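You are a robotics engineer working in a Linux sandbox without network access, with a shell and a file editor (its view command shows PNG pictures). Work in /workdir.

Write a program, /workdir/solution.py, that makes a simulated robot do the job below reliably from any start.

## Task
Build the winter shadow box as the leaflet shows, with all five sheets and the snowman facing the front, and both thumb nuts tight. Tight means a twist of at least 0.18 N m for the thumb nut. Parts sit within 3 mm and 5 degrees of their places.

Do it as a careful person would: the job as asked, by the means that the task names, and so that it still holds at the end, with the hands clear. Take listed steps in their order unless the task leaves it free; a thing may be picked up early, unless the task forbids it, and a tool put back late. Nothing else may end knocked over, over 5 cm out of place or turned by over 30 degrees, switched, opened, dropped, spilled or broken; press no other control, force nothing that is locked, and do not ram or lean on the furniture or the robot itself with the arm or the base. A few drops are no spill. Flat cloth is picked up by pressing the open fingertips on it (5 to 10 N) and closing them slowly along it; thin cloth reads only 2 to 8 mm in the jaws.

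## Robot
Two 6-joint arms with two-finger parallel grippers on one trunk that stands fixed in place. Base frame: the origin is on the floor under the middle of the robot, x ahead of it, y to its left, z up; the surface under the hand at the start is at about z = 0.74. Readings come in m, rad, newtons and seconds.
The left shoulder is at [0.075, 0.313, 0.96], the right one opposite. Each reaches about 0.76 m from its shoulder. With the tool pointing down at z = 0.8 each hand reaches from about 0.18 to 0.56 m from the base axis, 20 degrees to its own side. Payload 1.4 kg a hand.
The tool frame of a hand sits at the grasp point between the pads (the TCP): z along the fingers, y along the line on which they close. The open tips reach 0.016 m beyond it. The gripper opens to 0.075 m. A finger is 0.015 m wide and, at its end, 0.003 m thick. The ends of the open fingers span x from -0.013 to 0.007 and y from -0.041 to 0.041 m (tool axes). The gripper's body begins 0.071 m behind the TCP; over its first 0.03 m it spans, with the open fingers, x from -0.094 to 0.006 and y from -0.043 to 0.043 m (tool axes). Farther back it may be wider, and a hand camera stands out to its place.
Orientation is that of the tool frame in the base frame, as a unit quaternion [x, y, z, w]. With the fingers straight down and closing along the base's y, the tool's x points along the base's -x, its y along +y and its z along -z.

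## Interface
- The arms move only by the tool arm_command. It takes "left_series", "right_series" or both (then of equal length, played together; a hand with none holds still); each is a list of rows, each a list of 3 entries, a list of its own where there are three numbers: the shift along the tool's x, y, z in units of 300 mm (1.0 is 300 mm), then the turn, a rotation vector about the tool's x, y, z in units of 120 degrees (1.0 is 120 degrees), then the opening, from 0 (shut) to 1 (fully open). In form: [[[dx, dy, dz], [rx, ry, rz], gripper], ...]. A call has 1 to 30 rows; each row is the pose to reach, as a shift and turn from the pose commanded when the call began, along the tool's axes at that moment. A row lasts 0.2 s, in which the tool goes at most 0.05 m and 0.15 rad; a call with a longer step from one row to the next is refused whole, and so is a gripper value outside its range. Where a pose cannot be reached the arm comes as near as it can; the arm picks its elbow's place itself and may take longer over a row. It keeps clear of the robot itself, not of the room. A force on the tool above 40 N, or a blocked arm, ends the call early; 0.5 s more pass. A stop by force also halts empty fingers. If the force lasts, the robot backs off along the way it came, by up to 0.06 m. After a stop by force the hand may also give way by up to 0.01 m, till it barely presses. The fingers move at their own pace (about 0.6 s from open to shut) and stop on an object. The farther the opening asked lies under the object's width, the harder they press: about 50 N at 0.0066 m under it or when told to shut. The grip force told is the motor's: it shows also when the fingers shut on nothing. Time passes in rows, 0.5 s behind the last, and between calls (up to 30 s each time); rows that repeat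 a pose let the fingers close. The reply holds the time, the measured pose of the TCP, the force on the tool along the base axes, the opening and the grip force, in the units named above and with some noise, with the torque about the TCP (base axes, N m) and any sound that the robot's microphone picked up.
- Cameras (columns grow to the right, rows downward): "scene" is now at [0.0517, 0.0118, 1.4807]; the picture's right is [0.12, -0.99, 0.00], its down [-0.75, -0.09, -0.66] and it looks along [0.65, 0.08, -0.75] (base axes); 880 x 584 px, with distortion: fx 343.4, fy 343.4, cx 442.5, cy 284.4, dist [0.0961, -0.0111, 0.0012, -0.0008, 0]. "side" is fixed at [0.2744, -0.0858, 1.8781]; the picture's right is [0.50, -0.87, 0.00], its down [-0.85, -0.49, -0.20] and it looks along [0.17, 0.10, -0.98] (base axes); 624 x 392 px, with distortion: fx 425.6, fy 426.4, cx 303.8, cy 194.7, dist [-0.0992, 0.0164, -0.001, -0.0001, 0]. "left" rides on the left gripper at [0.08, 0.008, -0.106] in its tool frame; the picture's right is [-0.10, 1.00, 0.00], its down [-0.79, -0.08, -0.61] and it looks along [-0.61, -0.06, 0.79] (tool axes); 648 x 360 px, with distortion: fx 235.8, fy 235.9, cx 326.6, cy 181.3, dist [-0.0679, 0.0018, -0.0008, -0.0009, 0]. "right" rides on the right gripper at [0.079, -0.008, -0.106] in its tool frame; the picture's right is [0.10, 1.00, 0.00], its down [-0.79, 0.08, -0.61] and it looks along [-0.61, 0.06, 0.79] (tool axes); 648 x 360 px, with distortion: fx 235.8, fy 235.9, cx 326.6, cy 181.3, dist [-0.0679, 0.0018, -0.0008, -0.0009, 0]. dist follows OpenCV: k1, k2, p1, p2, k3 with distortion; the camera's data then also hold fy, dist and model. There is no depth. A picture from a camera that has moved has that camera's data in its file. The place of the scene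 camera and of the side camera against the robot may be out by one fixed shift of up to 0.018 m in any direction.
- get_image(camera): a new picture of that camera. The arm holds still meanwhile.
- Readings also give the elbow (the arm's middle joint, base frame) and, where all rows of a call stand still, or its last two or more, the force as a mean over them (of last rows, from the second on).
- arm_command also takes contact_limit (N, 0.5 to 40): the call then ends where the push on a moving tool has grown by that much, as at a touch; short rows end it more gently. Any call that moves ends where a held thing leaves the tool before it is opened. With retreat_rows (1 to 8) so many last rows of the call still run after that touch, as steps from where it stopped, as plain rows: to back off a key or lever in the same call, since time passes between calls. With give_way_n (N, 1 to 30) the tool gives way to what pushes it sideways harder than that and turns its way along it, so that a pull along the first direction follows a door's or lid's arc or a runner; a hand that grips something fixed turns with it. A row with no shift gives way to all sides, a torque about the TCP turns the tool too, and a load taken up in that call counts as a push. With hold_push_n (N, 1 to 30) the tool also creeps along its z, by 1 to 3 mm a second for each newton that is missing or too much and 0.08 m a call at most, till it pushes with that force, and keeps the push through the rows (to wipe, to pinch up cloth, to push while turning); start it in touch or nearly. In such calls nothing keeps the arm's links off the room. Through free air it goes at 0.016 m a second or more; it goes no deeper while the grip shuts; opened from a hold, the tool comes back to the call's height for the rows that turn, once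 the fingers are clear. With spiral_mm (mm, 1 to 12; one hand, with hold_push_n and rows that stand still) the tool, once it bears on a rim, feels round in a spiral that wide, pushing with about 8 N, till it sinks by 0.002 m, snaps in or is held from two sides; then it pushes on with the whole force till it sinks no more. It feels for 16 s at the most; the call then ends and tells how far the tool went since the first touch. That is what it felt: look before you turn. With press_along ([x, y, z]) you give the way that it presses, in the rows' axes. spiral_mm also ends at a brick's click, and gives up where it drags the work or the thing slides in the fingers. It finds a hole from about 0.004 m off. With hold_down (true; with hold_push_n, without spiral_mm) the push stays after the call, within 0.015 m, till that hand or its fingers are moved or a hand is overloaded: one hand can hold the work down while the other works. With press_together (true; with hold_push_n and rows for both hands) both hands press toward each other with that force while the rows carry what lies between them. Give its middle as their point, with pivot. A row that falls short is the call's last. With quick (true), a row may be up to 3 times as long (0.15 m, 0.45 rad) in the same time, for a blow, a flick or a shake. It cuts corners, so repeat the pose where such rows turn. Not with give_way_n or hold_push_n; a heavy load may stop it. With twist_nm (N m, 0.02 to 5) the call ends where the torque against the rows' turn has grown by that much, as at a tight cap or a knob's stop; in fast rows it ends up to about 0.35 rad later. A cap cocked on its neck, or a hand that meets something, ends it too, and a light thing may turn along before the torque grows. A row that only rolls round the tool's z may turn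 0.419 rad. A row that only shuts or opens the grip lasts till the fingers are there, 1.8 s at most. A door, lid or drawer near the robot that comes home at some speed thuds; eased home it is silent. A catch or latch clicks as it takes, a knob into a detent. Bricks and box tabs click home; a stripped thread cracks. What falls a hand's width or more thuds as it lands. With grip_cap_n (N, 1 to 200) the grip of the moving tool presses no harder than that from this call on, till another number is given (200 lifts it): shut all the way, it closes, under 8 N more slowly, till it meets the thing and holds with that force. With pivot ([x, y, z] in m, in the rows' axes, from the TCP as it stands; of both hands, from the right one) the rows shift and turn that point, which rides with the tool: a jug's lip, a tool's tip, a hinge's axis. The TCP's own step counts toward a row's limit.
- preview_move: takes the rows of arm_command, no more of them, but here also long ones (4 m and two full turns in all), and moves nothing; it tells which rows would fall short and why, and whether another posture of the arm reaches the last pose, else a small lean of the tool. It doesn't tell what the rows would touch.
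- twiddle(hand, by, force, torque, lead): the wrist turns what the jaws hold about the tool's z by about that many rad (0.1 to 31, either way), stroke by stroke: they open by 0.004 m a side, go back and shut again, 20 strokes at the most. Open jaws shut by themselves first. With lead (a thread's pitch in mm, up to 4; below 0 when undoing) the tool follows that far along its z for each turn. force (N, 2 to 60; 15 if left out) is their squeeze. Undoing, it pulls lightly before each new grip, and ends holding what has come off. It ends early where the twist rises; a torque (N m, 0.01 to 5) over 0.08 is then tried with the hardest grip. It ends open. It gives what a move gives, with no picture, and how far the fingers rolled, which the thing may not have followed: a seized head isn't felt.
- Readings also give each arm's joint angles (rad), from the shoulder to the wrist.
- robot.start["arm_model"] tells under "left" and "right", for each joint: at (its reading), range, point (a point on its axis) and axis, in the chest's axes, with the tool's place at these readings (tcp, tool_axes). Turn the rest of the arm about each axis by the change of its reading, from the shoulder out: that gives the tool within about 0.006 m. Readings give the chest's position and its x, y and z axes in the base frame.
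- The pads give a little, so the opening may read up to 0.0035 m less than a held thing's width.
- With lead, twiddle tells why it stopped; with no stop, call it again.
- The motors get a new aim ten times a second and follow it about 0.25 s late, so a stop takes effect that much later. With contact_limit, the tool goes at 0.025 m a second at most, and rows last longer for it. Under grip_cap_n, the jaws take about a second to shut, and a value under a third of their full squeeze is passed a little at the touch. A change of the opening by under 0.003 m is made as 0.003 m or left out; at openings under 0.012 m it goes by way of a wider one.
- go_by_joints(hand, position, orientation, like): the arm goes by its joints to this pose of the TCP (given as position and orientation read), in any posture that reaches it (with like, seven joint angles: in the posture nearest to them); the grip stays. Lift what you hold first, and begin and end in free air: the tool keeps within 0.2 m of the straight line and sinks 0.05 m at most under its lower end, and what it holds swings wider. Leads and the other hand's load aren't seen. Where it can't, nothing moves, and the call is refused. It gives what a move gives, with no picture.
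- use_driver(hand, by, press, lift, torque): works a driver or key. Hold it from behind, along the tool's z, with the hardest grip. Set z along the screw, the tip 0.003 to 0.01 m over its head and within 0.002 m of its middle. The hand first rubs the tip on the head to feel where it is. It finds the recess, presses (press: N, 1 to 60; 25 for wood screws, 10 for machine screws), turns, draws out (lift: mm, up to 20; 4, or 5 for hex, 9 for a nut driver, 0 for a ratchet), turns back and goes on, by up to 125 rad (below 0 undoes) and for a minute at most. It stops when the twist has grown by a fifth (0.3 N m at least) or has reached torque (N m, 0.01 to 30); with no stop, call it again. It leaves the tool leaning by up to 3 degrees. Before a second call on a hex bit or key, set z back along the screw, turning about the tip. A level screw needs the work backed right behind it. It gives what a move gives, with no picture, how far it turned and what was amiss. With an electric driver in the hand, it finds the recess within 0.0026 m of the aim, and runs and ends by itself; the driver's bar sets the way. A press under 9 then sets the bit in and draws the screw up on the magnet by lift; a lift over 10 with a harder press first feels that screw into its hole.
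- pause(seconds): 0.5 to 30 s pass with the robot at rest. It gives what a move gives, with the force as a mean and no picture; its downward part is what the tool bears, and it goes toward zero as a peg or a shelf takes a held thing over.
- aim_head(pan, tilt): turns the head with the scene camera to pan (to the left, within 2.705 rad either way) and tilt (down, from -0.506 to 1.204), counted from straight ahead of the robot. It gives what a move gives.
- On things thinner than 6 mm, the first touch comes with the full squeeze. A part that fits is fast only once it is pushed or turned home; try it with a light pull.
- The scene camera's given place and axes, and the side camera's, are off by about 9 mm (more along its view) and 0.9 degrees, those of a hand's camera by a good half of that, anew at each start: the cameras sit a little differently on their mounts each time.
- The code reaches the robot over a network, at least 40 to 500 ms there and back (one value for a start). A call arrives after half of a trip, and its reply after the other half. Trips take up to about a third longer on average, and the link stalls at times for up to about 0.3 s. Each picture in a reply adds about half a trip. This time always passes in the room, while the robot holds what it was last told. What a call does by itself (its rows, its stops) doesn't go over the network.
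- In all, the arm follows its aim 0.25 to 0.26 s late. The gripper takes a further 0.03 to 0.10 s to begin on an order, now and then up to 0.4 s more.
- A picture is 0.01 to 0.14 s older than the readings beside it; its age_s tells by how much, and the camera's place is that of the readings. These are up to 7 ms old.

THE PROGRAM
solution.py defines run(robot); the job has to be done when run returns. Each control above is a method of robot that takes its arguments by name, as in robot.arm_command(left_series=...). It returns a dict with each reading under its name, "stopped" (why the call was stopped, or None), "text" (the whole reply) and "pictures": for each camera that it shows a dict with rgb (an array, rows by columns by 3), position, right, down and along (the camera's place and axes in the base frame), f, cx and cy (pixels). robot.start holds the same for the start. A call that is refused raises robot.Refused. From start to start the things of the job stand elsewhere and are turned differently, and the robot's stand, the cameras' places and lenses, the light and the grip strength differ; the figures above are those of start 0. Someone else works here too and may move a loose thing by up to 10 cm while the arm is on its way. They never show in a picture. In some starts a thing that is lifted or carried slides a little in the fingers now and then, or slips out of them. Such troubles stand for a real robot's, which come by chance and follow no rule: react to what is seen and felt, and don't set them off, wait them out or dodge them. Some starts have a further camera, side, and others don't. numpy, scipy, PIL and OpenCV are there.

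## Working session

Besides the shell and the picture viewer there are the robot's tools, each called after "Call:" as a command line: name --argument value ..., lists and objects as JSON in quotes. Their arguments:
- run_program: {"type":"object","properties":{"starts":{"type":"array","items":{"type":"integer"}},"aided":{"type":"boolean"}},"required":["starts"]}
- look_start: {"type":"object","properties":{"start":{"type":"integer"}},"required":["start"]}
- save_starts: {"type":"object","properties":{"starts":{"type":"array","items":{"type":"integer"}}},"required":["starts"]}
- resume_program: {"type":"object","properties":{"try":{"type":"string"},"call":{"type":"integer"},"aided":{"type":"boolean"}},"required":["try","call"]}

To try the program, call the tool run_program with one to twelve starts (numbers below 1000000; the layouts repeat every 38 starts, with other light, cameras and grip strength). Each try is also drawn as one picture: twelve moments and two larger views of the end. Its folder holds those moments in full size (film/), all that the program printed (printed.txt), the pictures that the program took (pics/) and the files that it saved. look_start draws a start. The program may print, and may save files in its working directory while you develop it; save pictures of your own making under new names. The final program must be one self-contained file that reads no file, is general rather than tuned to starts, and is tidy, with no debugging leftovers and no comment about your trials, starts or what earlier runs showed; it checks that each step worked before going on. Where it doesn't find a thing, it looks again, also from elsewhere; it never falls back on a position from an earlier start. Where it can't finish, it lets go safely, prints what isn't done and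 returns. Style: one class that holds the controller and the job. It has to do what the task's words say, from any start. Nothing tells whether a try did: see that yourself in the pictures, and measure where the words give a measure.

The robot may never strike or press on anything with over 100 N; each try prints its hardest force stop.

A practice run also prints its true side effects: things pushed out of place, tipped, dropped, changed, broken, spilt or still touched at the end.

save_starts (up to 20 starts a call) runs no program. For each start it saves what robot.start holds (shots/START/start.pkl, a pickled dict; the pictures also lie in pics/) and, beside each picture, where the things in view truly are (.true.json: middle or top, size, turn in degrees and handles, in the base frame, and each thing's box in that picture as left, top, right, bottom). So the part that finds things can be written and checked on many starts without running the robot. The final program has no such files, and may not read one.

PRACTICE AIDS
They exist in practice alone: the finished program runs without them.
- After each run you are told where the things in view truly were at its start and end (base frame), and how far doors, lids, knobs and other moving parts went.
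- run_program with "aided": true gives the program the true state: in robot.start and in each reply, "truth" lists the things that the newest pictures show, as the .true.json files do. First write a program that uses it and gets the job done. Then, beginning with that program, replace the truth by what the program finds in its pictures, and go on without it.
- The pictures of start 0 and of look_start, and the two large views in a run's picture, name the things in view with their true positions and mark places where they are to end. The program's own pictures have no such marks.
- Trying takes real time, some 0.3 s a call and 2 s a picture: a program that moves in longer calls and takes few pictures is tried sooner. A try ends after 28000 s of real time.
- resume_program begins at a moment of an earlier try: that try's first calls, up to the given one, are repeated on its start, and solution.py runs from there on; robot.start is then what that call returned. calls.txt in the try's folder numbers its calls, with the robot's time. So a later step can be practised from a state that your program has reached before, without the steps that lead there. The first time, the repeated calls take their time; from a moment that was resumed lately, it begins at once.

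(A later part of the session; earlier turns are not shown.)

Call:
run_program --starts '[41,58,75,80,81,82,84,87,89,90,92,95]' --aided true

```text
start 41: the program ran to its end; ended at 1498 s after 615 calls; force stops 0; side effects: none; picture: runs/040_start41/film.png
truly, at the start (base frame, m): night sky sheet middle [0.482, 0.173, 0.799], turned -90.0 degrees; village sheet middle [0.617, 0.173, 0.799], turned -90.0 degrees; fir wood sheet middle [0.437, 0.173, 0.799], turned -90.0 degrees; snowdrift sheet middle [0.572, 0.173, 0.799], turned -90.0 degrees; front arch sheet middle [0.527, 0.173, 0.799], turned -90.0 degrees; shadow box roof middle [0.611, -0.306, 0.764], turned -70.0 degrees; wooden snowman figure middle [0.383, -0.14, 0.769], turned -10.0 degrees; wooden fir figure middle [0.401, -0.191, 0.779], turned 107.0 degrees; thumb nut middle [0.472, -0.202, 0.755], turned 90.0 degrees; thumb nut middle [0.437, -0.262, 0.755], turned 90.0 degrees; shadow box frame middle [0.513, -0.062, 0.815], turned -90.0 degrees; shadow box board middle [0.527, -0.062, 0.751], turned -90.0 degrees
truly, at the end (base frame, m): night sky sheet middle [0.568, -0.066, 0.811], turned -91.0 degrees; village sheet middle [0.548, -0.065, 0.811], turned -91.0 degrees; fir wood sheet middle [0.528, -0.065, 0.811], turned -91.0 degrees; snowdrift sheet middle [0.508, -0.065, 0.811], turned -91.0 degrees; front arch sheet middle [0.488, -0.064, 0.811], turned -91.0 degrees; shadow box roof middle [0.528, -0.064, 0.877], turned -91.0 degrees; wooden snowman figure middle [0.454, -0.023, 0.79], turned -90.0 degrees; wooden fir figure middle [0.453, -0.109, 0.791], turned -160.0 degrees; thumb nut middle [0.527, -0.143, 0.877], turned 125.0 degrees; thumb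 nut middle [0.529, 0.014, 0.877], turned 61.0 degrees
The shadow box is built and both nuts are tight.
=== end call 615 clock 1497.7 cpu 60

start 58: the program ran to its end; ended at 1637 s after 696 calls; force stops 0; side effects: none; picture: runs/040_start58/film.png
truly, at the start (base frame, m): night sky sheet middle [0.482, 0.223, 0.799], turned -90.0 degrees; village sheet middle [0.617, 0.223, 0.799], turned -90.0 degrees; fir wood sheet middle [0.437, 0.223, 0.799], turned -90.0 degrees; snowdrift sheet middle [0.572, 0.223, 0.799], turned -90.0 degrees; front arch sheet middle [0.527, 0.223, 0.799], turned -90.0 degrees; shadow box roof middle [0.585, -0.24, 0.764], turned -90.0 degrees; wooden snowman figure middle [0.342, -0.282, 0.752], turned 83.0 degrees; wooden fir figure middle [0.436, -0.387, 0.77], turned 21.0 degrees; thumb nut middle [0.487, -0.197, 0.755], turned -64.0 degrees; thumb nut middle [0.452, -0.256, 0.755], turned 13.0 degrees
truly, at the end (base frame, m): night sky sheet middle [0.571, -0.017, 0.811], turned -91.0 degrees; village sheet middle [0.551, -0.016, 0.811], turned -91.0 degrees; fir wood sheet middle [0.531, -0.016, 0.811], turned -91.0 degrees; snowdrift sheet middle [0.511, -0.015, 0.811], turned -91.0 degrees; front arch sheet middle [0.491, -0.016, 0.811], turned -91.0 degrees; shadow box roof middle [0.531, -0.016, 0.877], turned -91.0 degrees; wooden snowman figure middle [0.458, 0.025, 0.79], turned -90.0 degrees; wooden fir figure middle [0.456, -0.059, 0.791], turned -157.0 degrees; thumb nut middle [0.53, -0.094, 0.877], turned -76.0 degrees; thumb nut middle [0.533, 0.063, 0.877], turned 27.0 degrees
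The shadow box is built and both nuts are tight.
=== end call 696 clock 1637.2 cpu 59

start 75: the program ran to its end; ended at 1467 s after 612 calls; force stops 0; side effects: none; picture: runs/040_start75/film.png
truly, at the start (base frame, m): night sky sheet middle [0.532, 0.223, 0.799], turned -90.0 degrees; village sheet middle [0.667, 0.223, 0.799], turned -90.0 degrees; fir wood sheet middle [0.487, 0.223, 0.799], turned -90.0 degrees; snowdrift sheet middle [0.622, 0.223, 0.799], turned -90.0 degrees; front arch sheet middle [0.577, 0.223, 0.799], turned -90.0 degrees; shadow box roof middle [0.635, -0.24, 0.764], turned -90.0 degrees; wooden snowman figure middle [0.39, -0.06, 0.752], turned -86.0 degrees; wooden fir figure middle [0.5, -0.287, 0.779], turned -162.0 degrees; thumb nut middle [0.533, -0.133, 0.755], turned -105.0 degrees; thumb nut middle [0.497, -0.24, 0.755], turned 108.0 degrees; shadow box frame middle [0.563, -0.012, 0.815], turned -90.0 degrees
truly, at the end (base frame, m): night sky sheet middle [0.618, -0.011, 0.811], turned -90.0 degrees; village sheet middle [0.598, -0.011, 0.811], turned -90.0 degrees; fir wood sheet middle [0.579, -0.011, 0.811], turned -90.0 degrees; snowdrift sheet middle [0.558, -0.011, 0.811], turned -90.0 degrees; front arch sheet middle [0.539, -0.011, 0.811], turned -90.0 degrees; shadow box roof middle [0.577, -0.012, 0.877], turned -90.0 degrees; wooden snowman figure middle [0.504, 0.03, 0.79], turned -92.0 degrees; wooden fir figure middle [0.503, -0.056, 0.791], turned -74.0 degrees; thumb nut middle [0.578, -0.09, 0.877], turned -143.0 degrees; thumb nut middle [0.579, 0.067, 0.877], turned 110.0 degrees
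DBG stop stopped in row 7 (right hand): the held thing left the tool; the commanded pose is now the measured o
Starting over: the first nut has slipped out of the fingers
The shadow box is built and both nuts are tight.
=== end call 612 clock 1466.5 cpu 74

start 80: the program ran to its end; ended at 1269 s after 580 calls; force stops 0; side effects: none; picture: runs/040_start80/film.png
truly, at the start (base frame, m): night sky sheet middle [0.482, 0.273, 0.799], turned -90.0 degrees; village sheet middle [0.617, 0.273, 0.799], turned -90.0 degrees; fir wood sheet middle [0.437, 0.273, 0.799], turned -90.0 degrees; snowdrift sheet middle [0.572, 0.273, 0.799], turned -90.0 degrees; front arch sheet middle [0.527, 0.273, 0.799], turned -90.0 degrees; shadow box roof middle [0.585, -0.19, 0.764], turned -90.0 degrees; wooden snowman figure middle [0.397, -0.335, 0.769], turned -85.0 degrees; wooden fir figure middle [0.4, -0.231, 0.779], turned -88.0 degrees; thumb nut middle [0.472, -0.102, 0.755], turned 90.0 degrees; thumb nut middle [0.437, -0.162, 0.755], turned 90.0 degrees
truly, at the end (base frame, m): night sky sheet middle [0.571, 0.037, 0.811], turned -90.0 degrees; village sheet middle [0.552, 0.037, 0.811], turned -90.0 degrees; fir wood sheet middle [0.532, 0.038, 0.811], turned -90.0 degrees; snowdrift sheet middle [0.512, 0.037, 0.811], turned -90.0 degrees; front arch sheet middle [0.491, 0.037, 0.811], turned -90.0 degrees; shadow box roof middle [0.531, 0.036, 0.877], turned -90.0 degrees; wooden snowman figure middle [0.457, 0.077, 0.79], turned -91.0 degrees; wooden fir figure middle [0.457, -0.007, 0.791], turned -2.0 degrees; thumb nut middle [0.531, -0.042, 0.877], turned -126.0 degrees; thumb nut middle [0.532, 0.115, 0.877], turned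 89.0 degrees
The shadow box is built and both nuts are tight.
=== end call 580 clock 1269.2 cpu 57

start 81: the program ran to its end; ended at 1551 s after 670 calls; force stops 0; side effects: none; picture: runs/040_start81/film.png
truly, at the start (base frame, m): night sky sheet middle [0.482, 0.223, 0.799], turned -90.0 degrees; village sheet middle [0.617, 0.223, 0.799], turned -90.0 degrees; fir wood sheet middle [0.437, 0.223, 0.799], turned -90.0 degrees; snowdrift sheet middle [0.572, 0.223, 0.799], turned -90.0 degrees; front arch sheet middle [0.527, 0.223, 0.799], turned -90.0 degrees; shadow box roof middle [0.579, -0.275, 0.764], turned 104.0 degrees; wooden snowman figure middle [0.414, -0.297, 0.778], turned -19.0 degrees; wooden fir figure middle [0.382, -0.376, 0.77], turned -101.0 degrees; thumb nut middle [0.472, -0.152, 0.755], turned 90.0 degrees; thumb nut middle [0.426, -0.224, 0.755], turned 132.0 degrees
truly, at the end (base frame, m): night sky sheet middle [0.572, -0.014, 0.811], turned -90.0 degrees; village sheet middle [0.551, -0.014, 0.811], turned -90.0 degrees; fir wood sheet middle [0.532, -0.014, 0.811], turned -90.0 degrees; snowdrift sheet middle [0.511, -0.013, 0.811], turned -90.0 degrees; front arch sheet middle [0.492, -0.013, 0.811], turned -90.0 degrees; shadow box roof middle [0.532, -0.013, 0.877], turned 89.0 degrees; wooden snowman figure middle [0.458, 0.027, 0.79], turned -91.0 degrees; wooden fir figure middle [0.457, -0.058, 0.791], turned -19.0 degrees; thumb nut middle [0.531, -0.092, 0.877], turned 133.0 degrees; thumb nut middle [0.533, 0.065, 0.877], turned 139.0 degrees
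The shadow box is built and both nuts are tight.
=== end call 670 clock 1550.3 cpu 57

start 82: the program ran to its end; ended at 1554 s after 733 calls; force stops 0; side effects: none; picture: runs/040_start82/film.png
truly, at the start (base frame, m): night sky sheet middle [0.532, 0.223, 0.799], turned -90.0 degrees; village sheet middle [0.667, 0.223, 0.799], turned -90.0 degrees; fir wood sheet middle [0.487, 0.223, 0.799], turned -90.0 degrees; snowdrift sheet middle [0.622, 0.223, 0.799], turned -90.0 degrees; front arch sheet middle [0.577, 0.223, 0.799], turned -90.0 degrees; shadow box roof middle [0.64, -0.292, 0.764], turned -141.0 degrees; wooden snowman figure middle [0.467, -0.295, 0.778], turned -11.0 degrees; wooden fir figure middle [0.462, -0.138, 0.779], turned 173.0 degrees; thumb nut middle [0.522, -0.152, 0.755], turned 90.0 degrees; thumb nut middle [0.471, -0.188, 0.755], turned -13.0 degrees
truly, at the end (base frame, m): night sky sheet middle [0.621, -0.007, 0.811], turned -89.0 degrees; village sheet middle [0.601, -0.008, 0.811], turned -89.0 degrees; fir wood sheet middle [0.582, -0.008, 0.811], turned -89.0 degrees; snowdrift sheet middle [0.561, -0.008, 0.811], turned -89.0 degrees; front arch sheet middle [0.541, -0.008, 0.811], turned -89.0 degrees; shadow box roof middle [0.581, -0.007, 0.877], turned -89.0 degrees; wooden snowman figure middle [0.506, 0.032, 0.79], turned -90.0 degrees; wooden fir figure middle [0.507, -0.053, 0.791], turned 176.0 degrees; thumb nut middle [0.581, 0.071, 0.877], turned 161.0 degrees; thumb nut middle [0.582, -0.086, 0.877], turned -29.0 degrees
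The shadow box is built and both nuts are tight.
=== end call 733 clock 1554.3 cpu 73

start 84: the program ran to its end; ended at 1594 s after 675 calls; force stops 0; side effects: none; picture: runs/040_start84/film.png
truly, at the start (base frame, m): night sky sheet middle [0.482, 0.273, 0.799], turned -90.0 degrees; village sheet middle [0.617, 0.273, 0.799], turned -90.0 degrees; fir wood sheet middle [0.437, 0.273, 0.799], turned -90.0 degrees; snowdrift sheet middle [0.572, 0.273, 0.799], turned -90.0 degrees; front arch sheet middle [0.527, 0.273, 0.799], turned -90.0 degrees; shadow box roof middle [0.574, -0.254, 0.764], turned 8.0 degrees; wooden snowman figure middle [0.432, -0.242, 0.778], turned -19.0 degrees; wooden fir figure middle [0.402, 0.053, 0.779], turned 51.0 degrees; thumb nut middle [0.456, -0.088, 0.755], turned -138.0 degrees; thumb nut middle [0.437, -0.162, 0.755], turned 90.0 degrees
truly, at the end (base frame, m): night sky sheet middle [0.571, 0.037, 0.811], turned -90.0 degrees; village sheet middle [0.551, 0.038, 0.811], turned -90.0 degrees; fir wood sheet middle [0.531, 0.037, 0.811], turned -90.0 degrees; snowdrift sheet middle [0.511, 0.037, 0.811], turned -90.0 degrees; front arch sheet middle [0.491, 0.038, 0.811], turned -90.0 degrees; shadow box roof middle [0.531, 0.037, 0.877], turned -90.0 degrees; wooden snowman figure middle [0.457, 0.077, 0.79], turned -89.0 degrees; wooden fir figure middle [0.457, -0.008, 0.791], turned 101.0 degrees; thumb nut middle [0.531, 0.116, 0.877], turned -117.0 degrees; thumb nut middle [0.531, -0.041, 0.877], turned 61.0 degrees
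The shadow box is built and both nuts are tight.
=== end call 675 clock 1593.4 cpu 60

start 87: the program ran to its end; ended at 1353 s after 602 calls; force stops 0; side effects: none; picture: runs/040_start87/film.png
truly, at the start (base frame, m): night sky sheet middle [0.532, 0.223, 0.799], turned -90.0 degrees; village sheet middle [0.667, 0.223, 0.799], turned -90.0 degrees; fir wood sheet middle [0.487, 0.223, 0.799], turned -90.0 degrees; snowdrift sheet middle [0.622, 0.223, 0.799], turned -90.0 degrees; front arch sheet middle [0.577, 0.223, 0.799], turned -90.0 degrees; shadow box roof middle [0.635, -0.24, 0.764], turned -90.0 degrees; wooden snowman figure middle [0.495, -0.36, 0.778], turned 171.0 degrees; wooden fir figure middle [0.535, -0.289, 0.779], turned 96.0 degrees; thumb nut middle [0.522, -0.152, 0.755], turned 90.0 degrees; thumb nut middle [0.472, -0.228, 0.755], turned -11.0 degrees
truly, at the end (base frame, m): night sky sheet middle [0.623, -0.013, 0.811], turned -90.0 degrees; village sheet middle [0.603, -0.014, 0.811], turned -90.0 degrees; fir wood sheet middle [0.583, -0.014, 0.811], turned -90.0 degrees; snowdrift sheet middle [0.563, -0.013, 0.811], turned -90.0 degrees; front arch sheet middle [0.543, -0.013, 0.811], turned -90.0 degrees; shadow box roof middle [0.583, -0.013, 0.877], turned -90.0 degrees; wooden snowman figure middle [0.509, 0.027, 0.79], turned -90.0 degrees; wooden fir figure middle [0.509, -0.059, 0.791], turned 172.0 degrees; thumb nut middle [0.583, -0.092, 0.877], turned 124.0 degrees; thumb nut middle [0.583, 0.065, 0.877], turned -14.0 degrees
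The shadow box is built and both nuts are tight.
=== end call 602 clock 1353.0 cpu 54

start 89: the program ran to its end; ended at 1264 s after 618 calls; force stops 0; side effects: none; picture: runs/040_start89/film.png
truly, at the start (base frame, m): night sky sheet middle [0.482, 0.173, 0.799], turned -90.0 degrees; village sheet middle [0.617, 0.173, 0.799], turned -90.0 degrees; fir wood sheet middle [0.437, 0.173, 0.799], turned -90.0 degrees; snowdrift sheet middle [0.572, 0.173, 0.799], turned -90.0 degrees; front arch sheet middle [0.527, 0.173, 0.799], turned -90.0 degrees; shadow box roof middle [0.585, -0.29, 0.764], turned -90.0 degrees; wooden snowman figure middle [0.412, -0.348, 0.778], turned 49.0 degrees; wooden fir figure middle [0.409, -0.421, 0.779], turned 58.0 degrees; thumb nut middle [0.472, -0.202, 0.755], turned 90.0 degrees; thumb nut middle [0.43, -0.239, 0.755], turned -82.0 degrees
truly, at the end (base frame, m): night sky sheet middle [0.571, -0.063, 0.811], turned -90.0 degrees; village sheet middle [0.552, -0.063, 0.811], turned -90.0 degrees; fir wood sheet middle [0.532, -0.063, 0.811], turned -90.0 degrees; snowdrift sheet middle [0.512, -0.062, 0.811], turned -90.0 degrees; front arch sheet middle [0.492, -0.062, 0.811], turned -90.0 degrees; shadow box roof middle [0.533, -0.062, 0.877], turned -90.0 degrees; wooden snowman figure middle [0.457, -0.023, 0.79], turned -90.0 degrees; wooden fir figure middle [0.458, -0.107, 0.791], turned 161.0 degrees; thumb nut middle [0.532, -0.141, 0.877], turned 128.0 degrees; thumb nut middle [0.532, 0.016, 0.877], turned -90.0 degrees
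The shadow box is built and both nuts are tight.
=== end call 618 clock 1263.8 cpu 58

start 90: the program ran to its end; ended at 1411 s after 642 calls; force stops 0; side effects: none; picture: runs/040_start90/film.png
truly, at the start (base frame, m): night sky sheet middle [0.532, 0.173, 0.799], turned -90.0 degrees; village sheet middle [0.667, 0.173, 0.799], turned -90.0 degrees; fir wood sheet middle [0.487, 0.173, 0.799], turned -90.0 degrees; snowdrift sheet middle [0.622, 0.173, 0.799], turned -90.0 degrees; front arch sheet middle [0.577, 0.173, 0.799], turned -90.0 degrees; shadow box roof middle [0.644, -0.325, 0.764], turned 80.0 degrees; wooden snowman figure middle [0.455, -0.356, 0.778], turned -136.0 degrees; wooden fir figure middle [0.47, -0.189, 0.779], turned -41.0 degrees; thumb nut middle [0.533, -0.214, 0.755], turned 44.0 degrees; thumb nut middle [0.479, -0.274, 0.755], turned 44.0 degrees
truly, at the end (base frame, m): night sky sheet middle [0.622, -0.065, 0.811], turned -91.0 degrees; village sheet middle [0.602, -0.064, 0.811], turned -91.0 degrees; fir wood sheet middle [0.582, -0.064, 0.811], turned -91.0 degrees; snowdrift sheet middle [0.562, -0.063, 0.811], turned -91.0 degrees; front arch sheet middle [0.541, -0.064, 0.811], turned -91.0 degrees; shadow box roof middle [0.582, -0.063, 0.877], turned 89.0 degrees; wooden snowman figure middle [0.508, -0.023, 0.79], turned -91.0 degrees; wooden fir figure middle [0.507, -0.108, 0.791], turned -46.0 degrees; thumb nut middle [0.583, 0.015, 0.877], turned 29.0 degrees; thumb nut middle [0.581, -0.142, 0.877], turned 32.0 degrees
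The shadow box is built and both nuts are tight.
=== end call 642 clock 1410.9 cpu 50

start 92: the program ran to its end; ended at 1532 s after 780 calls; force stops 1, the hardest at 40 N; side effects: none; picture: runs/040_start92/film.png
truly, at the start (base frame, m): night sky sheet middle [0.532, 0.223, 0.799], turned -90.0 degrees; village sheet middle [0.667, 0.223, 0.799], turned -90.0 degrees; fir wood sheet middle [0.487, 0.223, 0.799], turned -90.0 degrees; snowdrift sheet middle [0.622, 0.223, 0.799], turned -90.0 degrees; front arch sheet middle [0.577, 0.223, 0.799], turned -90.0 degrees; shadow box roof middle [0.635, -0.24, 0.764], turned -90.0 degrees; wooden snowman figure middle [0.396, -0.341, 0.752], turned -94.0 degrees; wooden fir figure middle [0.501, -0.277, 0.779], turned 57.0 degrees; thumb nut middle [0.54, -0.132, 0.755], turned 81.0 degrees; thumb nut middle [0.487, -0.212, 0.755], turned 90.0 degrees
truly, at the end (base frame, m): night sky sheet middle [0.62, -0.018, 0.811], turned -91.0 degrees; village sheet middle [0.599, -0.018, 0.811], turned -91.0 degrees; fir wood sheet middle [0.58, -0.017, 0.811], turned -91.0 degrees; snowdrift sheet middle [0.56, -0.016, 0.811], turned -91.0 degrees; front arch sheet middle [0.54, -0.017, 0.811], turned -91.0 degrees; shadow box roof middle [0.58, -0.018, 0.877], turned -91.0 degrees; wooden snowman figure middle [0.506, 0.023, 0.79], turned -92.0 degrees; wooden fir figure middle [0.504, -0.062, 0.791], turned 162.0 degrees; thumb nut middle [0.581, 0.061, 0.877], turned 43.0 degrees; thumb nut middle [0.579, -0.096, 0.877], turned 69.0 degrees
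DBG stop stopped in row 1 (right hand): the force on the tool passed its limit at 40 N (the readings are from 
Starting over: the snowman does not go into its place
The shadow box is built and both nuts are tight.
=== end call 780 clock 1531.4 cpu 84

start 95: the program ran to its end; ended at 1245 s after 613 calls; force stops 0; side effects: none; picture: runs/040_start95/film.png
truly, at the start (base frame, m): night sky sheet middle [0.482, 0.273, 0.799], turned -90.0 degrees; village sheet middle [0.617, 0.273, 0.799], turned -90.0 degrees; fir wood sheet middle [0.437, 0.273, 0.799], turned -90.0 degrees; snowdrift sheet middle [0.572, 0.273, 0.799], turned -90.0 degrees; front arch sheet middle [0.527, 0.273, 0.799], turned -90.0 degrees; shadow box roof middle [0.585, -0.19, 0.764], turned -90.0 degrees; wooden snowman figure middle [0.54, -0.314, 0.778], turned 72.0 degrees; wooden fir figure middle [0.47, -0.259, 0.779], turned -111.0 degrees; thumb nut middle [0.472, -0.102, 0.755], turned 90.0 degrees; thumb nut middle [0.437, -0.162, 0.755], turned 90.0 degrees
truly, at the end (base frame, m): night sky sheet middle [0.566, 0.038, 0.811], turned -90.0 degrees; village sheet middle [0.547, 0.037, 0.811], turned -90.0 degrees; fir wood sheet middle [0.527, 0.038, 0.811], turned -90.0 degrees; snowdrift sheet middle [0.506, 0.039, 0.811], turned -90.0 degrees; front arch sheet middle [0.486, 0.038, 0.811], turned -90.0 degrees; shadow box roof middle [0.526, 0.038, 0.877], turned -90.0 degrees; wooden snowman figure middle [0.452, 0.078, 0.79], turned -89.0 degrees; wooden fir figure middle [0.452, -0.007, 0.791], turned -36.0 degrees; thumb nut middle [0.523, -0.018, 0.883], turned 136.0 degrees; thumb nut middle [0.526, 0.117, 0.877], turned 99.0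 degrees
Starting over: the second nut is nowhere to be seen
Starting over: the second nut is nowhere to be seen
Starting over: the second nut is nowhere to be seen
Starting over: the second nut is nowhere to be seen
Starting over: the second nut is nowhere to be seen
Starting over: the second nut is nowhere to be seen
build failed: giving up the step: fit nut second nut
Not done: second nut
=== end call 613 clock 1244.9 cpu 77
```

```bash
cd /workdir; ./lg 040_start95 | awk '/=== first nut/,/Starting over/' | grep -v "^sight\|^approach" | cut -c1-190 | head -70
```

```text
=== first nut call 418 clock 845.3 cpu 45
[422 p84] sight right 0.0 0.91 137 [ 0.2 -0.3 -0.9 -5.5  4.1 -5.4]
refit second nut 0.9 61 [ 1.4  0.4 -1.1] TRUE [-1.7  0.   0.6] yaw 0 vs -7.1 tilt 0 vs 0
plan second nut 0.96 right 0.044 [ 20.  -78.3 131. ] yaw -45 pitch 0 yaw 43 pitch 0
[425 p85] refit second nut 0.88 60 [-1.  -0.8 -1. ] TRUE [-0.   1.2  0.5] yaw 0 vs -7.1 tilt 0 vs 0
[427 p86] refit second nut 0.95 60 [ 0.7  0.1 -1.1] TRUE [-0.4  0.8  0.6] yaw 0 vs -7.1 tilt 0 vs 0
at grasp [ 0.   0.  -0.2 -2.3 -3.2  4.9]
gripped 0.0238 [ 0.2  0.1 -0.2 -2.3 -3.1  4.7]
[432 p87] held second nut resting 0.9 31 [ 0.3  0.2 -0.   4.2 27.3  0. ] TRUE [ 0.5  0.4 -0.3] yaw 0 vs -7.0 tilt 0 vs 2
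[436 p88] sight right 0.0 0.59 280 [ 0.8  1.9  1.3 -1.  -0.7  3.5]
held second nut  0.87 31 [ 0.2 -0.  -0.1  1.3 -1.9 -0. ] TRUE [-0.4 -1.1 -1.3] yaw 87 vs 79.8 tilt 2 vs 0
hover [-0.4 -1.3  3.4  6.9  4.4  0.3]
lowered [ 0.7 -2.6  1.  -5.  -4.3 -1.7]
[439 p89] sight right 0.0 0.63 281 [ 1.6  0.9  1.  -0.2 -3.7  1.8]
held second nut resting 0.97 31 [-1.2 -0.2 -0.   2.7 -3.2 -0.2] TRUE [-0.6 -0.4 -0.5] yaw 87 vs 79.9 tilt 2 vs 1
[442 p90] sight right 0.0 0.65 297 [-0.9 -0.2  0.7 -2.1 -0.8  1.8]
held second nut  0.94 31 [0.2 0.4 1.4 2.3 5.7 0. ] TRUE [ 0.5 -0.2 -1.2] yaw 87 vs 79.7 tilt 1 vs 1
hover [ 0.8 -1.5 15.5 -1.  -3.5 -2.9]
lowered [-0.1 -0.6  7.1 -2.  -3.5 -1.8]
[455 p91] sight right 0.0 0.82 319 [-0.5 -1.3  0.9 -4.2 -1.2 -3.9]
on stud 0.39 64 [ 0.  -0.1  3.9] TRUE [10.   9.4  1.6] yaw 45 vs 0.0 tilt 90 vs 0
[458 p92] sight right 0.0 0.82 266 [-0.6 -1.1  0.   0.4 -0.9 -2.3]
on stud 0.45 64 [ 0.  -0.6  0. ] TRUE [ 9.9 10.   5.5] yaw 45 vs 0.0 tilt 90 vs 0
[459 p93] sight scene 0.07 0.93 442 [ 11.6  -8.5  23.5 -14.5 -16.9  12.1]
find second nut scene [(0.94, 0.0, 0.0, False)]
[462 p94] sight scene 0.07 0.91 628 [  7.2 -10.1  23.1 -17.4 -12.4  11.7]
find second nut scene [(0.68, 0.53, 1.0, False), (0.93, 0.0, 0.0, False), (0.8, 0.0, 0.0, False)]
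[464 p95] sight right 0.0 0.86 232 [-0.9 -0.7  0.4 -0.8 -4.2 -2.9]
find second nut right [(0.76, 0.0, 0.0, False)]
[467 p96] sight right 0.0 0.81 120 [-0.  -0.3  0.2  1.3 -4.6  0.2]
find second nut right []
[470 p97] sight right 0.0 0.89 375 [-1.1 -1.3  0.7  1.4 -2.2  2.5]
find second nut right [(0.78, 0.57, 0.88, False), (0.75, 0.0, 0.0, False), (0.69, 0.0, 0.0, False)]
[473 p98] sight left 0.0 0.85 285 [ 0.  -0.1 -0.9  0.8 -1.  -0.3]
find second nut left [(0.57, 0.62, 1.0, False), (0.75, 1.0, 0.18, False), (0.65, 0.0, 0.0, False)]
[476 p99] sight left 0.0 0.89 320 [ 0.7 -1.2  0.5 -3.4 -2.8 -0.2]
find second nut left [(0.73, 0.73, 0.31, False), (0.53, 0.6, 1.0, False)]
Starting over: the second nut is nowhere to be seen
```

```bash
cd /workdir && ./lg 040_start92 | awk '/=== prepared/,/=== snowman/' | grep -v "^approach\|sight\|^haul" | cut -c1-170 | head -90
```

```text
=== prepared call 37 clock 76.1 cpu 12
refit snowman 0.95 152 [0.9 0.5 1.3] TRUE [-1.   0.3 -1.6] yaw 176 vs -8.5 tilt 95 vs 95
plan snowman 1.21 right 0.044 [ -96.  -340.    11.7] yaw -4 pitch 44 yaw -100 pitch -38
[43 p17] refit snowman 0.8 130 [-1.  -0.4  0.7] TRUE [-0.9  0.8 -1.3] yaw 176 vs -8.8 tilt 95 vs 94
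[45 p18] refit snowman 0.78 135 [-2.7  0.4  0.7] TRUE [ 0.2  0.6 -1.4] yaw 176 vs -8.9 tilt 95 vs 94
at grasp [-1.1 -0.2  1.7 -1.1 -7.  -0.9]
gripped 0.0245 [ -3.1  -0.2   2.4  -1.3 -11.2  -0.9]
[48 p19] held snowman resting 0.58 86 [-1.5 -0.1  0.1  0.4 24.6 -8.3] TRUE [-0.4 -0.4 -1.1] yaw 175 vs -11.9 tilt 95 vs 93
held snowman  0.74 87 [ 0.4 -0.2  2.2 -8.4  6.8 -1.6] TRUE [ 0.8  0.2 -1.3] yaw 90 vs 79.8 tilt 14 vs 13
hover [-1.9  0.3  8.4  2.5  2.7 -5. ]
lowered [-0.7 -1.9  1.  -5.2  2.4  0.9]
refit snowman 0.82 147 [ 2.8 -2.5 -0.5] TRUE [-0.8 -0.6 -0. ] yaw 90 vs 80.0 tilt 0 vs 0
face 0.15 14
face turn TRUE [-0.4 -0.6 -0.5] yaw 90 vs 90.6 tilt 0 vs 0

=== cleared call 60 clock 119.2 cpu 14
stop None ["right hand out of reach, approached as far as the arm can: row 4 (row 4: the arm would meet the robot's body; short by 0.005 m and 0.017 rad)"]
find roof scene [(1.0, 0.91, 0.77, False), (0.51, 0.56, 0.31, False)]
find snowman scene [(0.68, 0.74, 1.0, False), (0.47, 0.59, 0.99, True), (0.5, 0.54, 1.0, True)]
find fir scene [(0.67, 0.77, 1.0, False)]
find first nut scene [(0.91, 0.98, 1.0, False), (0.52, 0.67, 0.79, False)]
find second nut scene [(0.89, 0.97, 1.0, False)]

=== pulled call 107 clock 208.2 cpu 19
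refit snowman 0.76 137 [0.1 1.9 0.4] TRUE [ 0.2 -0.4 -0.8] yaw 92 vs -8.1 tilt 0 vs 0
face 0.14 97
face turn TRUE [ 0.1 -0.3 -0.5] yaw 92 vs 89.2 tilt 0 vs 0
sits snowman [ -32.1 -382.7  -12. ] TRUE [ 0.1 -0.3 -0.5] yaw 92 vs 89.2 tilt 0 vs 0
plan snowman 0.44 right 0.044 [-54.  40.  21.] yaw -45 pitch 25 yaw 46 pitch 25
[113 p30] refit snowman 0.87 137 [ 3.1 -2.3 -0.8] TRUE [-3.   2.   0.3] yaw 92 vs 89.2 tilt 0 vs 0
[115 p31] refit snowman 0.84 161 [ 0.9 -1.3 -0.6] TRUE [-3.2  2.6  0.1] yaw 92 vs 89.2 tilt 0 vs 0
stop None ["right hand out of reach, approached as far as the arm can: row 1 (row 1: the arm would meet the robot's body; short by 0.006 m and 0.0 rad)"]
stop None ["right hand out of reach, approached as far as the arm can: row 1 (row 1: the arm would meet the robot's body; short by 0.005 m and 0.0 rad)"]
stop None ["right hand out of reach, approached as far as the arm can: row 1 (row 1: the arm would meet the robot's body; short by 0.009 m and 0.017 rad)"]
stop None ["right hand out of reach, approached as far as the arm can: row 1 (row 1: the arm would meet the robot's body; short by 0.007 m and 0.017 rad)"]
stop None ["right hand out of reach, approached as far as the arm can: row 1 (row 1: the arm would meet the robot's body; short by 0.009 m and 0.017 rad)"]
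stop None ["right hand out of reach, approached as far as the arm can: row 1 (row 1: the arm would meet the robot's body; short by 0.01 m and 0.017 rad)"]
stop None ["right hand out of reach, approached as far as the arm can: row 1 (row 1: the arm would meet the robot's body; short by 0.01 m and 0.017 rad)"]
at grasp [ -4.4   1.5 -17.5  -3.8  -3.9   1. ]
gripped 0.0193 [ -4.3   1.6 -17.5  -4.   -3.9   0.2]
find snowman scene [(0.43, 0.84, 0.54, False), (0.5, 0.53, 1.01, True), (0.41, 0.57, 1.0, False)]
refit snowman 0.82 145 [ 0.9  1.8 -0.3] TRUE [ 0.1 -0.4 -0.1] yaw 92 vs 7.8 tilt 0 vs 0
face 0.18 84
face turn TRUE [ 0.4 -0.4 -0.5] yaw 92 vs 92.2 tilt 0 vs 0
plan snowman 0.53 right 0.044 [-54.  40.  21.] yaw -45 pitch 25 yaw 43 pitch 25
[139 p34] refit snowman 0.89 144 [ 2.6 -2.3 -1.2] TRUE [-2.3  1.9  0.7] yaw 92 vs 92.2 tilt 0 vs 0
[141 p35] refit snowman 0.83 154 [ 0.7 -0.9 -0.6] TRUE [-1.9  1.9  0.1] yaw 92 vs 92.2 tilt 0 vs 0
stop None ["right hand out of reach, approached as far as the arm can: row 1 (row 1: the arm would meet the robot's body; short by 0.005 m and 0.0 rad)"]
stop None ["right hand out of reach, approached as far as the arm can: row 1 (row 1: the arm would meet the robot's body; short by 0.004 m and 0.0 rad)"]
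stop None ["right hand out of reach, approached as far as the arm can: row 1 (row 1: the arm would meet the robot's body; short by 0.007 m and 0.017 rad)"]
stop None ["right hand out of reach, approached as far as the arm can: row 1 (row 1: the arm would meet the robot's body; short by 0.009 m and 0.017 rad)"]
stop None ["right hand out of reach, approached as far as the arm can: row 1 (row 1: the arm would meet the robot's body; short by 0.008 m and 0.017 rad)"]
stop None ["right hand out of reach, approached as far as the arm can: row 1 (row 1: the arm would meet the robot's body; short by 0.011 m and 0.017 rad)"]
stop None ["right hand out of reach, approached as far as the arm can: row 1 (row 1: the arm would meet the robot's body; short by 0.009 m and 0.017 rad)"]
at grasp [ -4.    0.1 -16.5  -1.7  -3.2   1.4]
gripped 0.0191 [ -4.1   0.1 -16.5  -1.8  -3.3   1.4]
find snowman scene [(0.47, 0.5, 1.0, True), (0.43, 0.55, 1.0, False), (0.47, 0.49, 1.0, True)]
find snowman scene [(0.51, 0.74, 1.0, False), (0.43, 0.5, 1.0, True), (0.43, 0.49, 1.0, True)]
refit snowman 0.73 132 [ 1.   1.8 -0.9] TRUE [0.3 0.4 0.6] yaw 92 vs 7.8 tilt 0 vs 0
face 0.21 85
face turn TRUE [ 1.   0.3 -0.5] yaw 92 vs 92.9 tilt 0 vs 0
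plan snowman 0.53 right 0.044 [-54.  40.  21.] yaw -45 pitch 25 yaw 42 pitch 25
[168 p39] refit snowman 0.84 143 [ 2.1 -1.9 -0.8] TRUE [-1.1  2.1  0.3] yaw 92 vs 92.9 tilt 0 vs 0
[170 p40] refit snowman 0.84 140 [ 0.2 -0.9 -0.4] TRUE [-0.6  2.4 -0.1] yaw 92 vs 92.9 tilt 0 vs 0
stop None ["right hand out of reach, approached as far as the arm can: row 2 (row 2: the arm would meet the robot's body; short by 0.009 m and 0.0 rad)"]
stop None ["right hand out of reach, approached as far as the arm can: row 1 (row 1: the arm would meet the robot's body; short by 0.006 m and 0.0 rad)"]
stop None ["right hand out of reach, approached as far as the arm can: row 2 (row 2: the arm would meet the robot's body; short by 0.006 m and 0.0 rad)"]
stop None ["right hand out of reach, approached as far as the arm can: row 1 (row 1: the arm would meet the robot's body; short by 0.004 m and 0.0 rad)"]
at grasp [  1.9  -1.3   7.8   3.2   3.4 -17.8]
stop stopped in row 1 (right hand): the force on the tool passed its limit at 40 N (the readings are from after the stop); the commanded pose is now the measured one []
gripped 0.0243 [ -0.3   0.2   8.2  -6.9  -1.7 -16.8]
[184 p41] held snowman resting 0.69 98 [-0.2  0.3  0.   3.7 16.1 -1. ] TRUE [-0.7  1.1  0.3] yaw 92 vs 92.9 tilt 0 vs 1
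held snowman  0.84 94 [ 0.1 -0.   0.2 -2.4 -8.1  0. ] TRUE [-0.4 -0.5 -0.4] yaw -180 vs -179.6 tilt 1 vs 0
hover [ 0.2  0.4 12.5 -2.  -1.5  1.1]
lowered [ -1.8  -5.2   4.9 -15.   18.4   3.5]
held snowman  0.78 94 [-0.1  0.   0.1  1.  -2.5 -0.1] TRUE [-1.6 -1.5 -0.4] yaw 179 vs 179.9 tilt 0 vs 0
hover [-0.4  0.5 10.1  0.1 -0.6 -3. ]
lowered [ 1.  -3.4  4.6 -7.4  5.8  7.5]
held snowman  0.79 92 [-0.  -0.1  0.1 -3.2 -0.2  0.3] TRUE [-1.1 -0.8 -0.7] yaw 179 vs 179.7 tilt 1 vs 0
hover [ 0.6 -0.1 10.2  1.6 -5.7 -0.4]
lowered [-0.3 -1.4  4.4 -5.9  4.   3.2]
held snowman  0.89 94 [ 0.1  0.1 -0.   6.   2.5 -0.6] TRUE [-1.1 -2.  -0. ] yaw 179 vs -179.7 tilt 0 vs 0
hover [-0.2 -0.2 10.9 -1.   4.7 -4. ]
lowered [  1.6  -4.1   4.5 -17.6  -4.1  16.1]
held snowman  0.8 93 [-0.  -0.3  0.1 -7.5 -4.8  0.9] TRUE [-0.9 -0.7 -0.4] yaw 179 vs -180.0 tilt 1 vs 1
hover [ 0.5 -0.5 12.4 -2.9 -0.8  6.6]
lowered [-0.5 -2.2  6.3 -9.3  5.1  1. ]
held snowman  0.78 91 [ 0.   0.   0.  -1.  -1.3 -0. ] TRUE [-1.9 -0.6 -0.3] yaw 179 vs 179.4 tilt 1 vs 1
hover [-0.4 -0.2 10.4  1.  -2.  -0. ]
lowered [ 0.5 -1.9  4.5 -8.7 -0.8  6.3]
```

```bash
cd /workdir && cat > t67.py <<'E'
from lib import *
import sys
run=sys.argv[1]; ims=[]
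for k in eval(sys.argv[2]):
    im=from_pic(run,k)[1].rgb; ims.append(cv2.resize(im,(648,360)))
while len(ims)%2: ims.append(ims[0]*0)
save('a',np.vstack([np.hstack(ims[i:i+2]) for i in range(0,len(ims),2)]))
E
python3 t67.py 040_start95 "(89,90,91,92)"; sed -n 440,456p runs/040_start95/calls.txt | tr '\n' ';'; python3 - <<'E'
from lib import *
views,log=pickle.load(open('runs/040_start95/rec.pkl','rb'))
b,v=from_pic('040_start95',90); q0=b.arms['right'].q
i=min(range(len(log)),key=lambda i:np.abs(log[i][2]-q0).sum()+9*(log[i][0]!='right'))
stud=b.box@pose((.02,-.0783,.131)); PINCH=np.array([-1,0,9])*MM
for h,c,q,f,t in log[i:i+12]:
    b.follow(b.arms[h],q); print(h,(b.where('second nut')[:3,3]-stud[:3,3])*1000,'cmd',(apply(forward(h,c),PINCH)-apply(forward(h,q),PINCH))*1000,f,t)
E
```

```text
440 889.9 s arm_command;441 892.1 s arm_command;442 892.2 s get_image;443 894.2 s arm_command;444 895.9 s arm_command;445 897.5 s arm_command;446 899.0 s arm_command;447 900.4 s arm_command;448 902.1 s arm_command;449 903.9 s arm_command;450 905.0 s arm_command;451 906.0 s arm_command;452 908.1 s arm_command;453 909.1 s arm_command;454 912.4 s arm_command;455 912.5 s get_image;456 913.6 s arm_command;right [ 2.1 -2.1 22.5] cmd [-5.6  4.7 11.5] [5.5, 3.7, 0.2] [-0.03, 0.01, 0.04]
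right [ 0.8 -0.6 11.6] cmd [-5.7  4.6 11.2] [5.2, 3.8, 0.6] [-0.05, 0.03, 0.04]
right [ 1.7  1.1 14. ] cmd [-2.2  3.9 -3.4] [-4.4, -3.7, -0.3] [-0.05, -0.04, 0.03]
right [ 2.4  2.  18.3] cmd [-6.7 -1.3 -3.9] [-1.8, -1.1, -0.3] [-0.01, -0.07, -0.01]
right [-1.  -2.7  9.1] cmd [-1.7  2.9  9.8] [5.2, 2.7, 1.1] [0.01, 0.07, 0.05]
right [ 0.1 -0.5 12. ] cmd [-4.9  4.   7.4] [3.7, 3.0, 0.5] [-0.06, 0.01, 0.01]
right [ 1.1  0.4 14.3] cmd [-6.   1.5 -2.1] [-2.2, -1.0, -0.7] [0.0, -0.02, 0.01]
right [ 0.3 -0.   7.3] cmd [-4.7  2.  -7.6] [2.1, 0.4, 4.5] [-0.03, 0.01, -0.04]
right [ 0.1 -0.1  7.7] cmd [-4.   1.7 -0.6] [-0.8, -0.3, 1.3] [0.06, -0.01, 0.0]
right [ 0.1 -0.1  7.7] cmd [-4.   1.7 -0.7] [0.4, -1.1, -0.3] [0.0, 0.0, 0.05]
right [-0.8 -0.7 53.6] cmd [-2.5  2.2 -3.6] [-5.3, -3.7, -2.6] [0.0, -0.03, -0.05]
right [-1.3 -1.  53.7] cmd [-1.7  2.  -3.6] [-5.8, -4.6, -2.3] [0.03, -0.02, -0.05]
```

View /workdir/v/a.png

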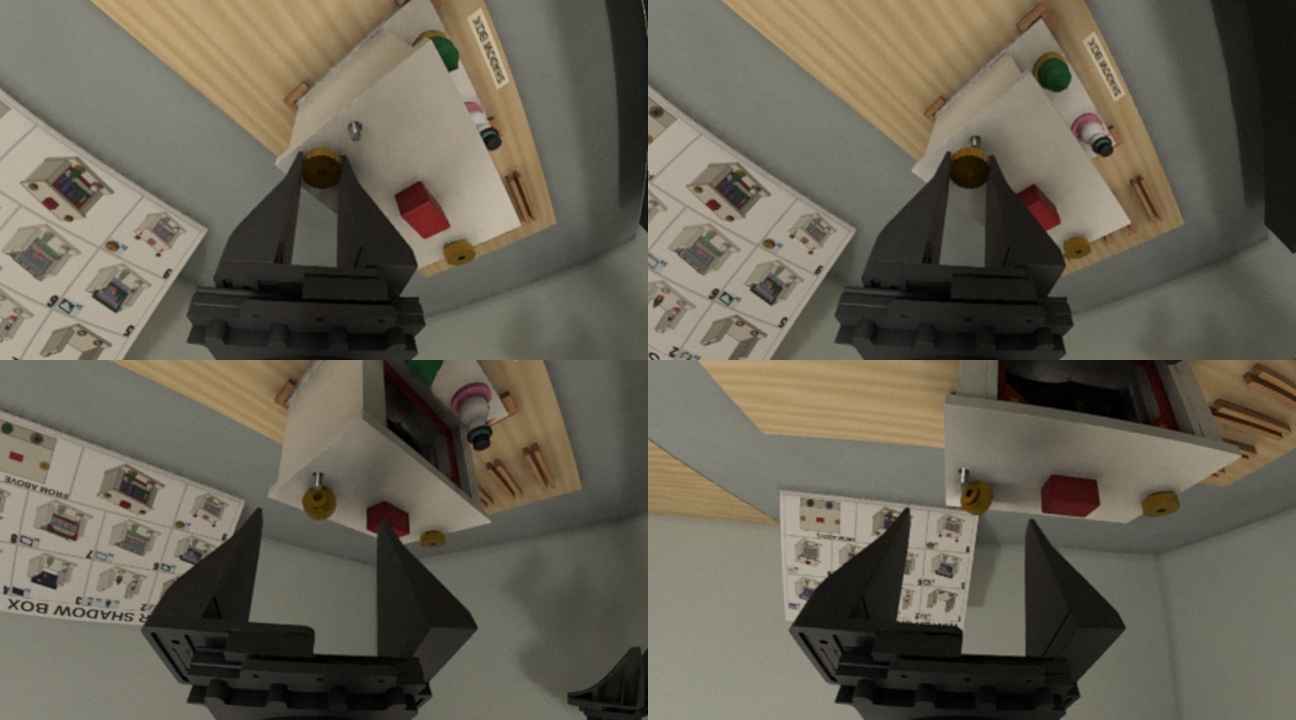

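```bash
cd /workdir && sed -n 1,244p src/a_head.py | grep -v "^$" | sed -n 18,215p
```

```text
def rx(a):
    c, s = math.cos(a), math.sin(a)
    return np.array([[1, 0, 0], [0, c, -s], [0, s, c]])
def ry(a):
    c, s = math.cos(a), math.sin(a)
    return np.array([[c, 0, s], [0, 1, 0], [-s, 0, c]])
def rz(a):
    c, s = math.cos(a), math.sin(a)
    return np.array([[c, -s, 0], [s, c, 0], [0, 0, 1]])
def pose(p=(0, 0, 0), R=None):
    T = np.eye(4)
    T[:3, 3] = p
    if R is not None:
        T[:3, :3] = R
    return T
def inv(T):
    return pose(-T[:3, :3].T @ T[:3, 3], T[:3, :3].T)
def apply(T, points):
    return np.asarray(points) @ T[:3, :3].T + T[:3, 3]
def twist(v):
    """The pose made of a shift v[:3] and a rotation vector v[3:]."""
    return pose(v[:3], rotv(v[3:]))
def untwist(T):
    return np.r_[T[:3, 3], logm(T[:3, :3])]
def shifted(T, dx=0.0, dy=0.0, dz=0.0):
    return pose((dx, dy, dz)) @ T
def heading(T, axis=0):
    return math.atan2(T[1, axis], T[0, axis])
def wrap(angle):
    return (angle + math.pi) % (2 * math.pi) - math.pi
def unit(v):
    return v / (np.linalg.norm(v, axis=-1, keepdims=True) + 1e-12)
def aim(yaw=0.0, pitch=0.0):
    """Tool axes with the camera behind the fingers as seen along yaw, the fingers leaning ahead by pitch."""
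    return rz(yaw) @ ry(math.pi - pitch)
def between(A, B, step=0.02, turn=0.08):
    """Poses on the straight way from A to B, without A."""
    shift, spin = B[:3, 3] - A[:3, 3], logm(A[:3, :3].T @ B[:3, :3])
    n = max(1, math.ceil(np.linalg.norm(shift) / step), math.ceil(np.linalg.norm(spin) / turn))
    return [pose(A[:3, 3] + shift * k / n, A[:3, :3] @ rotv(spin * k / n)) for k in range(1, n + 1)]
# ---------------------------------------------------------------- the arms
SIDE = {"left": 1.0, "right": -1.0}
OTHER = {"left": "right", "right": "left"}
SHOULDER = np.array([0.06, 0.3, 0.96])
OUTSET, UPPER, FORE, ELBOW_SET, LINK, HAND, CRANK = 0.0204, 0.264, 0.2523, 0.2402, 0.0739, 0.1663, 0.0445
Q_LOW = np.array([-2.58, -1.53, 0.30, -1.535, 0.04, -2.059])
Q_HIGH = np.array([3.0, 2.059, 3.05, 1.535, 3.10, 2.059])
LAG = np.array([[7, 18, 12, 13, 11, 10], [7, 20, 16, 15, 11, 10]]) * 1e-3
PLAY = np.array([3, 2, 1, 1, 1, 1]) * 1e-3
STIFFNESS = np.array([80, 80, 80, 10, 10, 10.0])
GIVE = np.array([0, 0.9, 0.5, 7, 7, 0]) * 1e-3
LEVERS = np.array([0.45, 0.45, 0.35, 0.25, 0.18, 0.1])
JAW = 0.075
def skeleton(hand, q):
    """The tool pose, and a point on each joint's axis with that axis."""
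    s = SIDE[hand]
    base = rz(-s * q[0])
    slopes = q[1], q[1] + q[2] - ELBOW_SET, q[1] + q[2] + q[3]
    points = [SHOULDER * [1, s, 1]]
    points.append(points[0] + OUTSET * base[:, 0])
    for length, slope in zip((UPPER, FORE, LINK), slopes):
        points.append(points[-1] + length * (base @ [math.sin(slope), 0, math.cos(slope)]))
    points.append(points[-1])
    wrist = base @ ry(slopes[2])
    R = wrist @ rx(-s * (q[4] - math.pi / 2)) @ rz(-s * q[5])
    axes = [-s * base[:, 2], base[:, 1], base[:, 1], base[:, 1], -s * wrist[:, 0], -s * R[:, 2]]
    return pose(points[-1] + R @ [CRANK, 0, HAND], R), np.array(points), np.array(axes)
def sag(hand, q):
    """How far the arm's own weight bends each joint beyond its motor."""
    T, points, axes = skeleton(hand, q)
    masses = [(1, points[1:3].mean(0), 1.0), (2, points[2:4].mean(0), 1.0), (3, points[4], 0.5),
              (5, apply(T, (-0.03, 0, -0.1)), 0.9)]
    return GIVE * sum(np.cross(at - points, [0, 0, -9.8 * mass]) * axes * (np.arange(6) <= link)[:, None]
                      for link, at, mass in masses).sum(1)
def forward(hand, q):
    return skeleton(hand, q)[0]
def jacobian(T, points, axes):
    """How a pose T shifts and turns, in its own axes, for a turn about each of the axes."""
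    return np.vstack([(np.cross(axes, T[:3, 3] - points) @ T[:3, :3]).T, (axes @ T[:3, :3]).T])
def inverse(hand, T):
    """Joint angles for a tool pose; out of reach, the elbow's angle comes out beyond its range."""
    s, R = SIDE[hand], T[:3, :3]
    w = T[:3, 3] - R @ [CRANK, 0, HAND] - SHOULDER * [1, s, 1]
    swing = math.atan2(w[1], w[0])
    M = rz(-swing) @ R
    slope = math.atan2(-M[0, 2], -M[2, 2]) + math.pi
    r, z = math.hypot(w[0], w[1]) - OUTSET - LINK * math.sin(slope), w[2] - LINK * math.cos(slope)
    c = (r * r + z * z - UPPER ** 2 - FORE ** 2) / (2 * UPPER * FORE)
    bend = math.acos(max(-1.0, min(1.0, c)))
    lift = math.atan2(r, z) - math.atan2(FORE * math.sin(bend), UPPER + FORE * math.cos(bend))
    elbow = bend + ELBOW_SET - max(0.0, c - 1.0)
    return np.array([-s * swing, lift, elbow, slope - lift - elbow,
                     math.pi / 2 + s * math.asin(max(-1.0, min(1.0, M[1, 2]))), -s * math.atan2(M[1, 0], M[1, 1])])
def sharpened(hand, q, T, weights):
    """Joint angles near q that agree with a reading of the tool's pose; weights tell how much finer that is."""
    here, points, axes = skeleton(hand, q)
    weights = np.repeat(weights, 3)
    rows = np.vstack([jacobian(here, points, axes) * weights[:, None], np.eye(6)])
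    return q + np.linalg.lstsq(rows, np.r_[untwist(inv(here) @ T) * weights, np.zeros(6)], rcond=None)[0]
def slack(q):
    """How far the joint nearest to the end of its range is from that end; a stretched elbow counts by the reach left."""
    bend = q[2] - ELBOW_SET
    return float(min((q - Q_LOW).min(), (Q_HIGH - q).min(), 1.5 * (0.96 - math.cos(max(bend, 0.0)) + min(bend, 0.0))))
def length(*stops):
    """Roughly how far the hand moves along a chain of joint angles."""
    return float(np.linalg.norm(np.diff(stops, axis=0) * LEVERS, axis=1).sum())
def hand_blocks(hand, opening):
    """The hand as blocks of eight corners each, in the tool frame."""
    def block(near, far):
        return np.array([(x, y, z) for z, xs, ys in (near, far) for x in xs for y in ys], float) * MM
    half, side = opening / MM / 2, 8 * SIDE[hand]
    levels = [(16, -9, 2.6), (-10, -31, 7.5), (-40, -58, 20), (-55, -94, 26), (-72, -94, 26)]
    blocks = []
    for s in (1, -1):
        cuts = [(z, (x, 6), (s * half, s * (half + thick))) for z, x, thick in levels]
        blocks += [block(a, b) for a, b in zip(cuts, cuts[1:])]
    for z0, z1, xs, ys in ((-60, -101, (-94, 6), (-43, 43)), (-101, -200, (-78, -11), (-33, 33)),
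                           (-108, -120, (-11, 75), (side - 6, side + 6)),
                           (-99, -133, (72, 105), (side - 13, side + 13))):
        blocks.append(block((z0, xs, ys), (z1, xs, ys)))
    return blocks
def spread(block, gap=0.012):
    """Points that cover the faces of a block."""
    cube = block.reshape(2, 2, 2, 3)
    counts = [math.ceil(np.linalg.norm(np.diff(cube, axis=k), axis=-1).max() / gap) + 1 for k in range(3)]
    blends = [np.c_[1 - t, t] for t in (np.linspace(0, 1, n) for n in counts)]
    points = np.einsum("ai,bj,ck,ijkx->abcx", *blends, cube)
    outside = np.ones(counts, bool)
    outside[1:-1, 1:-1, 1:-1] = False
    return points[outside]
@functools.lru_cache(maxsize=None)
def hand_points(hand, opening_mm):
    """Points on the hand, and the room that each should be given."""
    points = np.vstack([spread(block, 0.007 if block[0, 2] > 0 else 0.016)
                        for block in hand_blocks(hand, opening_mm * MM)])
    points = points[np.unique((points * 1e4).round(), axis=0, return_index=True)[1]]
    return points, np.clip(-0.06 * points[:, 2], 0, 0.005)
def distance(points, room, solids):
    """The least gap between some points, each with its room round it, and some solids."""
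    frames, low, high = (np.array(column) for column in zip(*solids))
    local = np.einsum("sni,sij->snj", points - frames[:, None, :3, 3], frames[:, :3, :3], optimize=True)
    out = np.maximum(low[:, None] - local, local - high[:, None])
    return float((np.linalg.norm(np.maximum(out, 0), axis=-1) + np.minimum(out.max(-1), 0) - room).min())
def near(points, solids, margin):
    """Those solids that may come within margin of the points."""
    frames, low, high = (np.array(column) for column in zip(*solids))
    middle = np.einsum("sij,sj->si", frames[:, :3, :3], (low + high) / 2) + frames[:, :3, 3]
    half = np.einsum("sij,sj->si", np.abs(frames[:, :3, :3]), (high - low) / 2) + margin
    close = ((middle - half < points.max(0)) & (middle + half > points.min(0))).all(1)
    return list(itertools.compress(solids, close))
def solid_points(solids, gap=0.012):
    return np.vstack([apply(frame, spread(np.array(list(itertools.product(*zip(low, high)))), gap))
                      for frame, low, high in solids])
def eased(count):
    """Shares of a way, up to all of it, that start and end gently."""
    t = np.arange(1, count + 1) / count
    return t - 0.7 * np.sin(2 * math.pi * t) / (2 * math.pi)
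```

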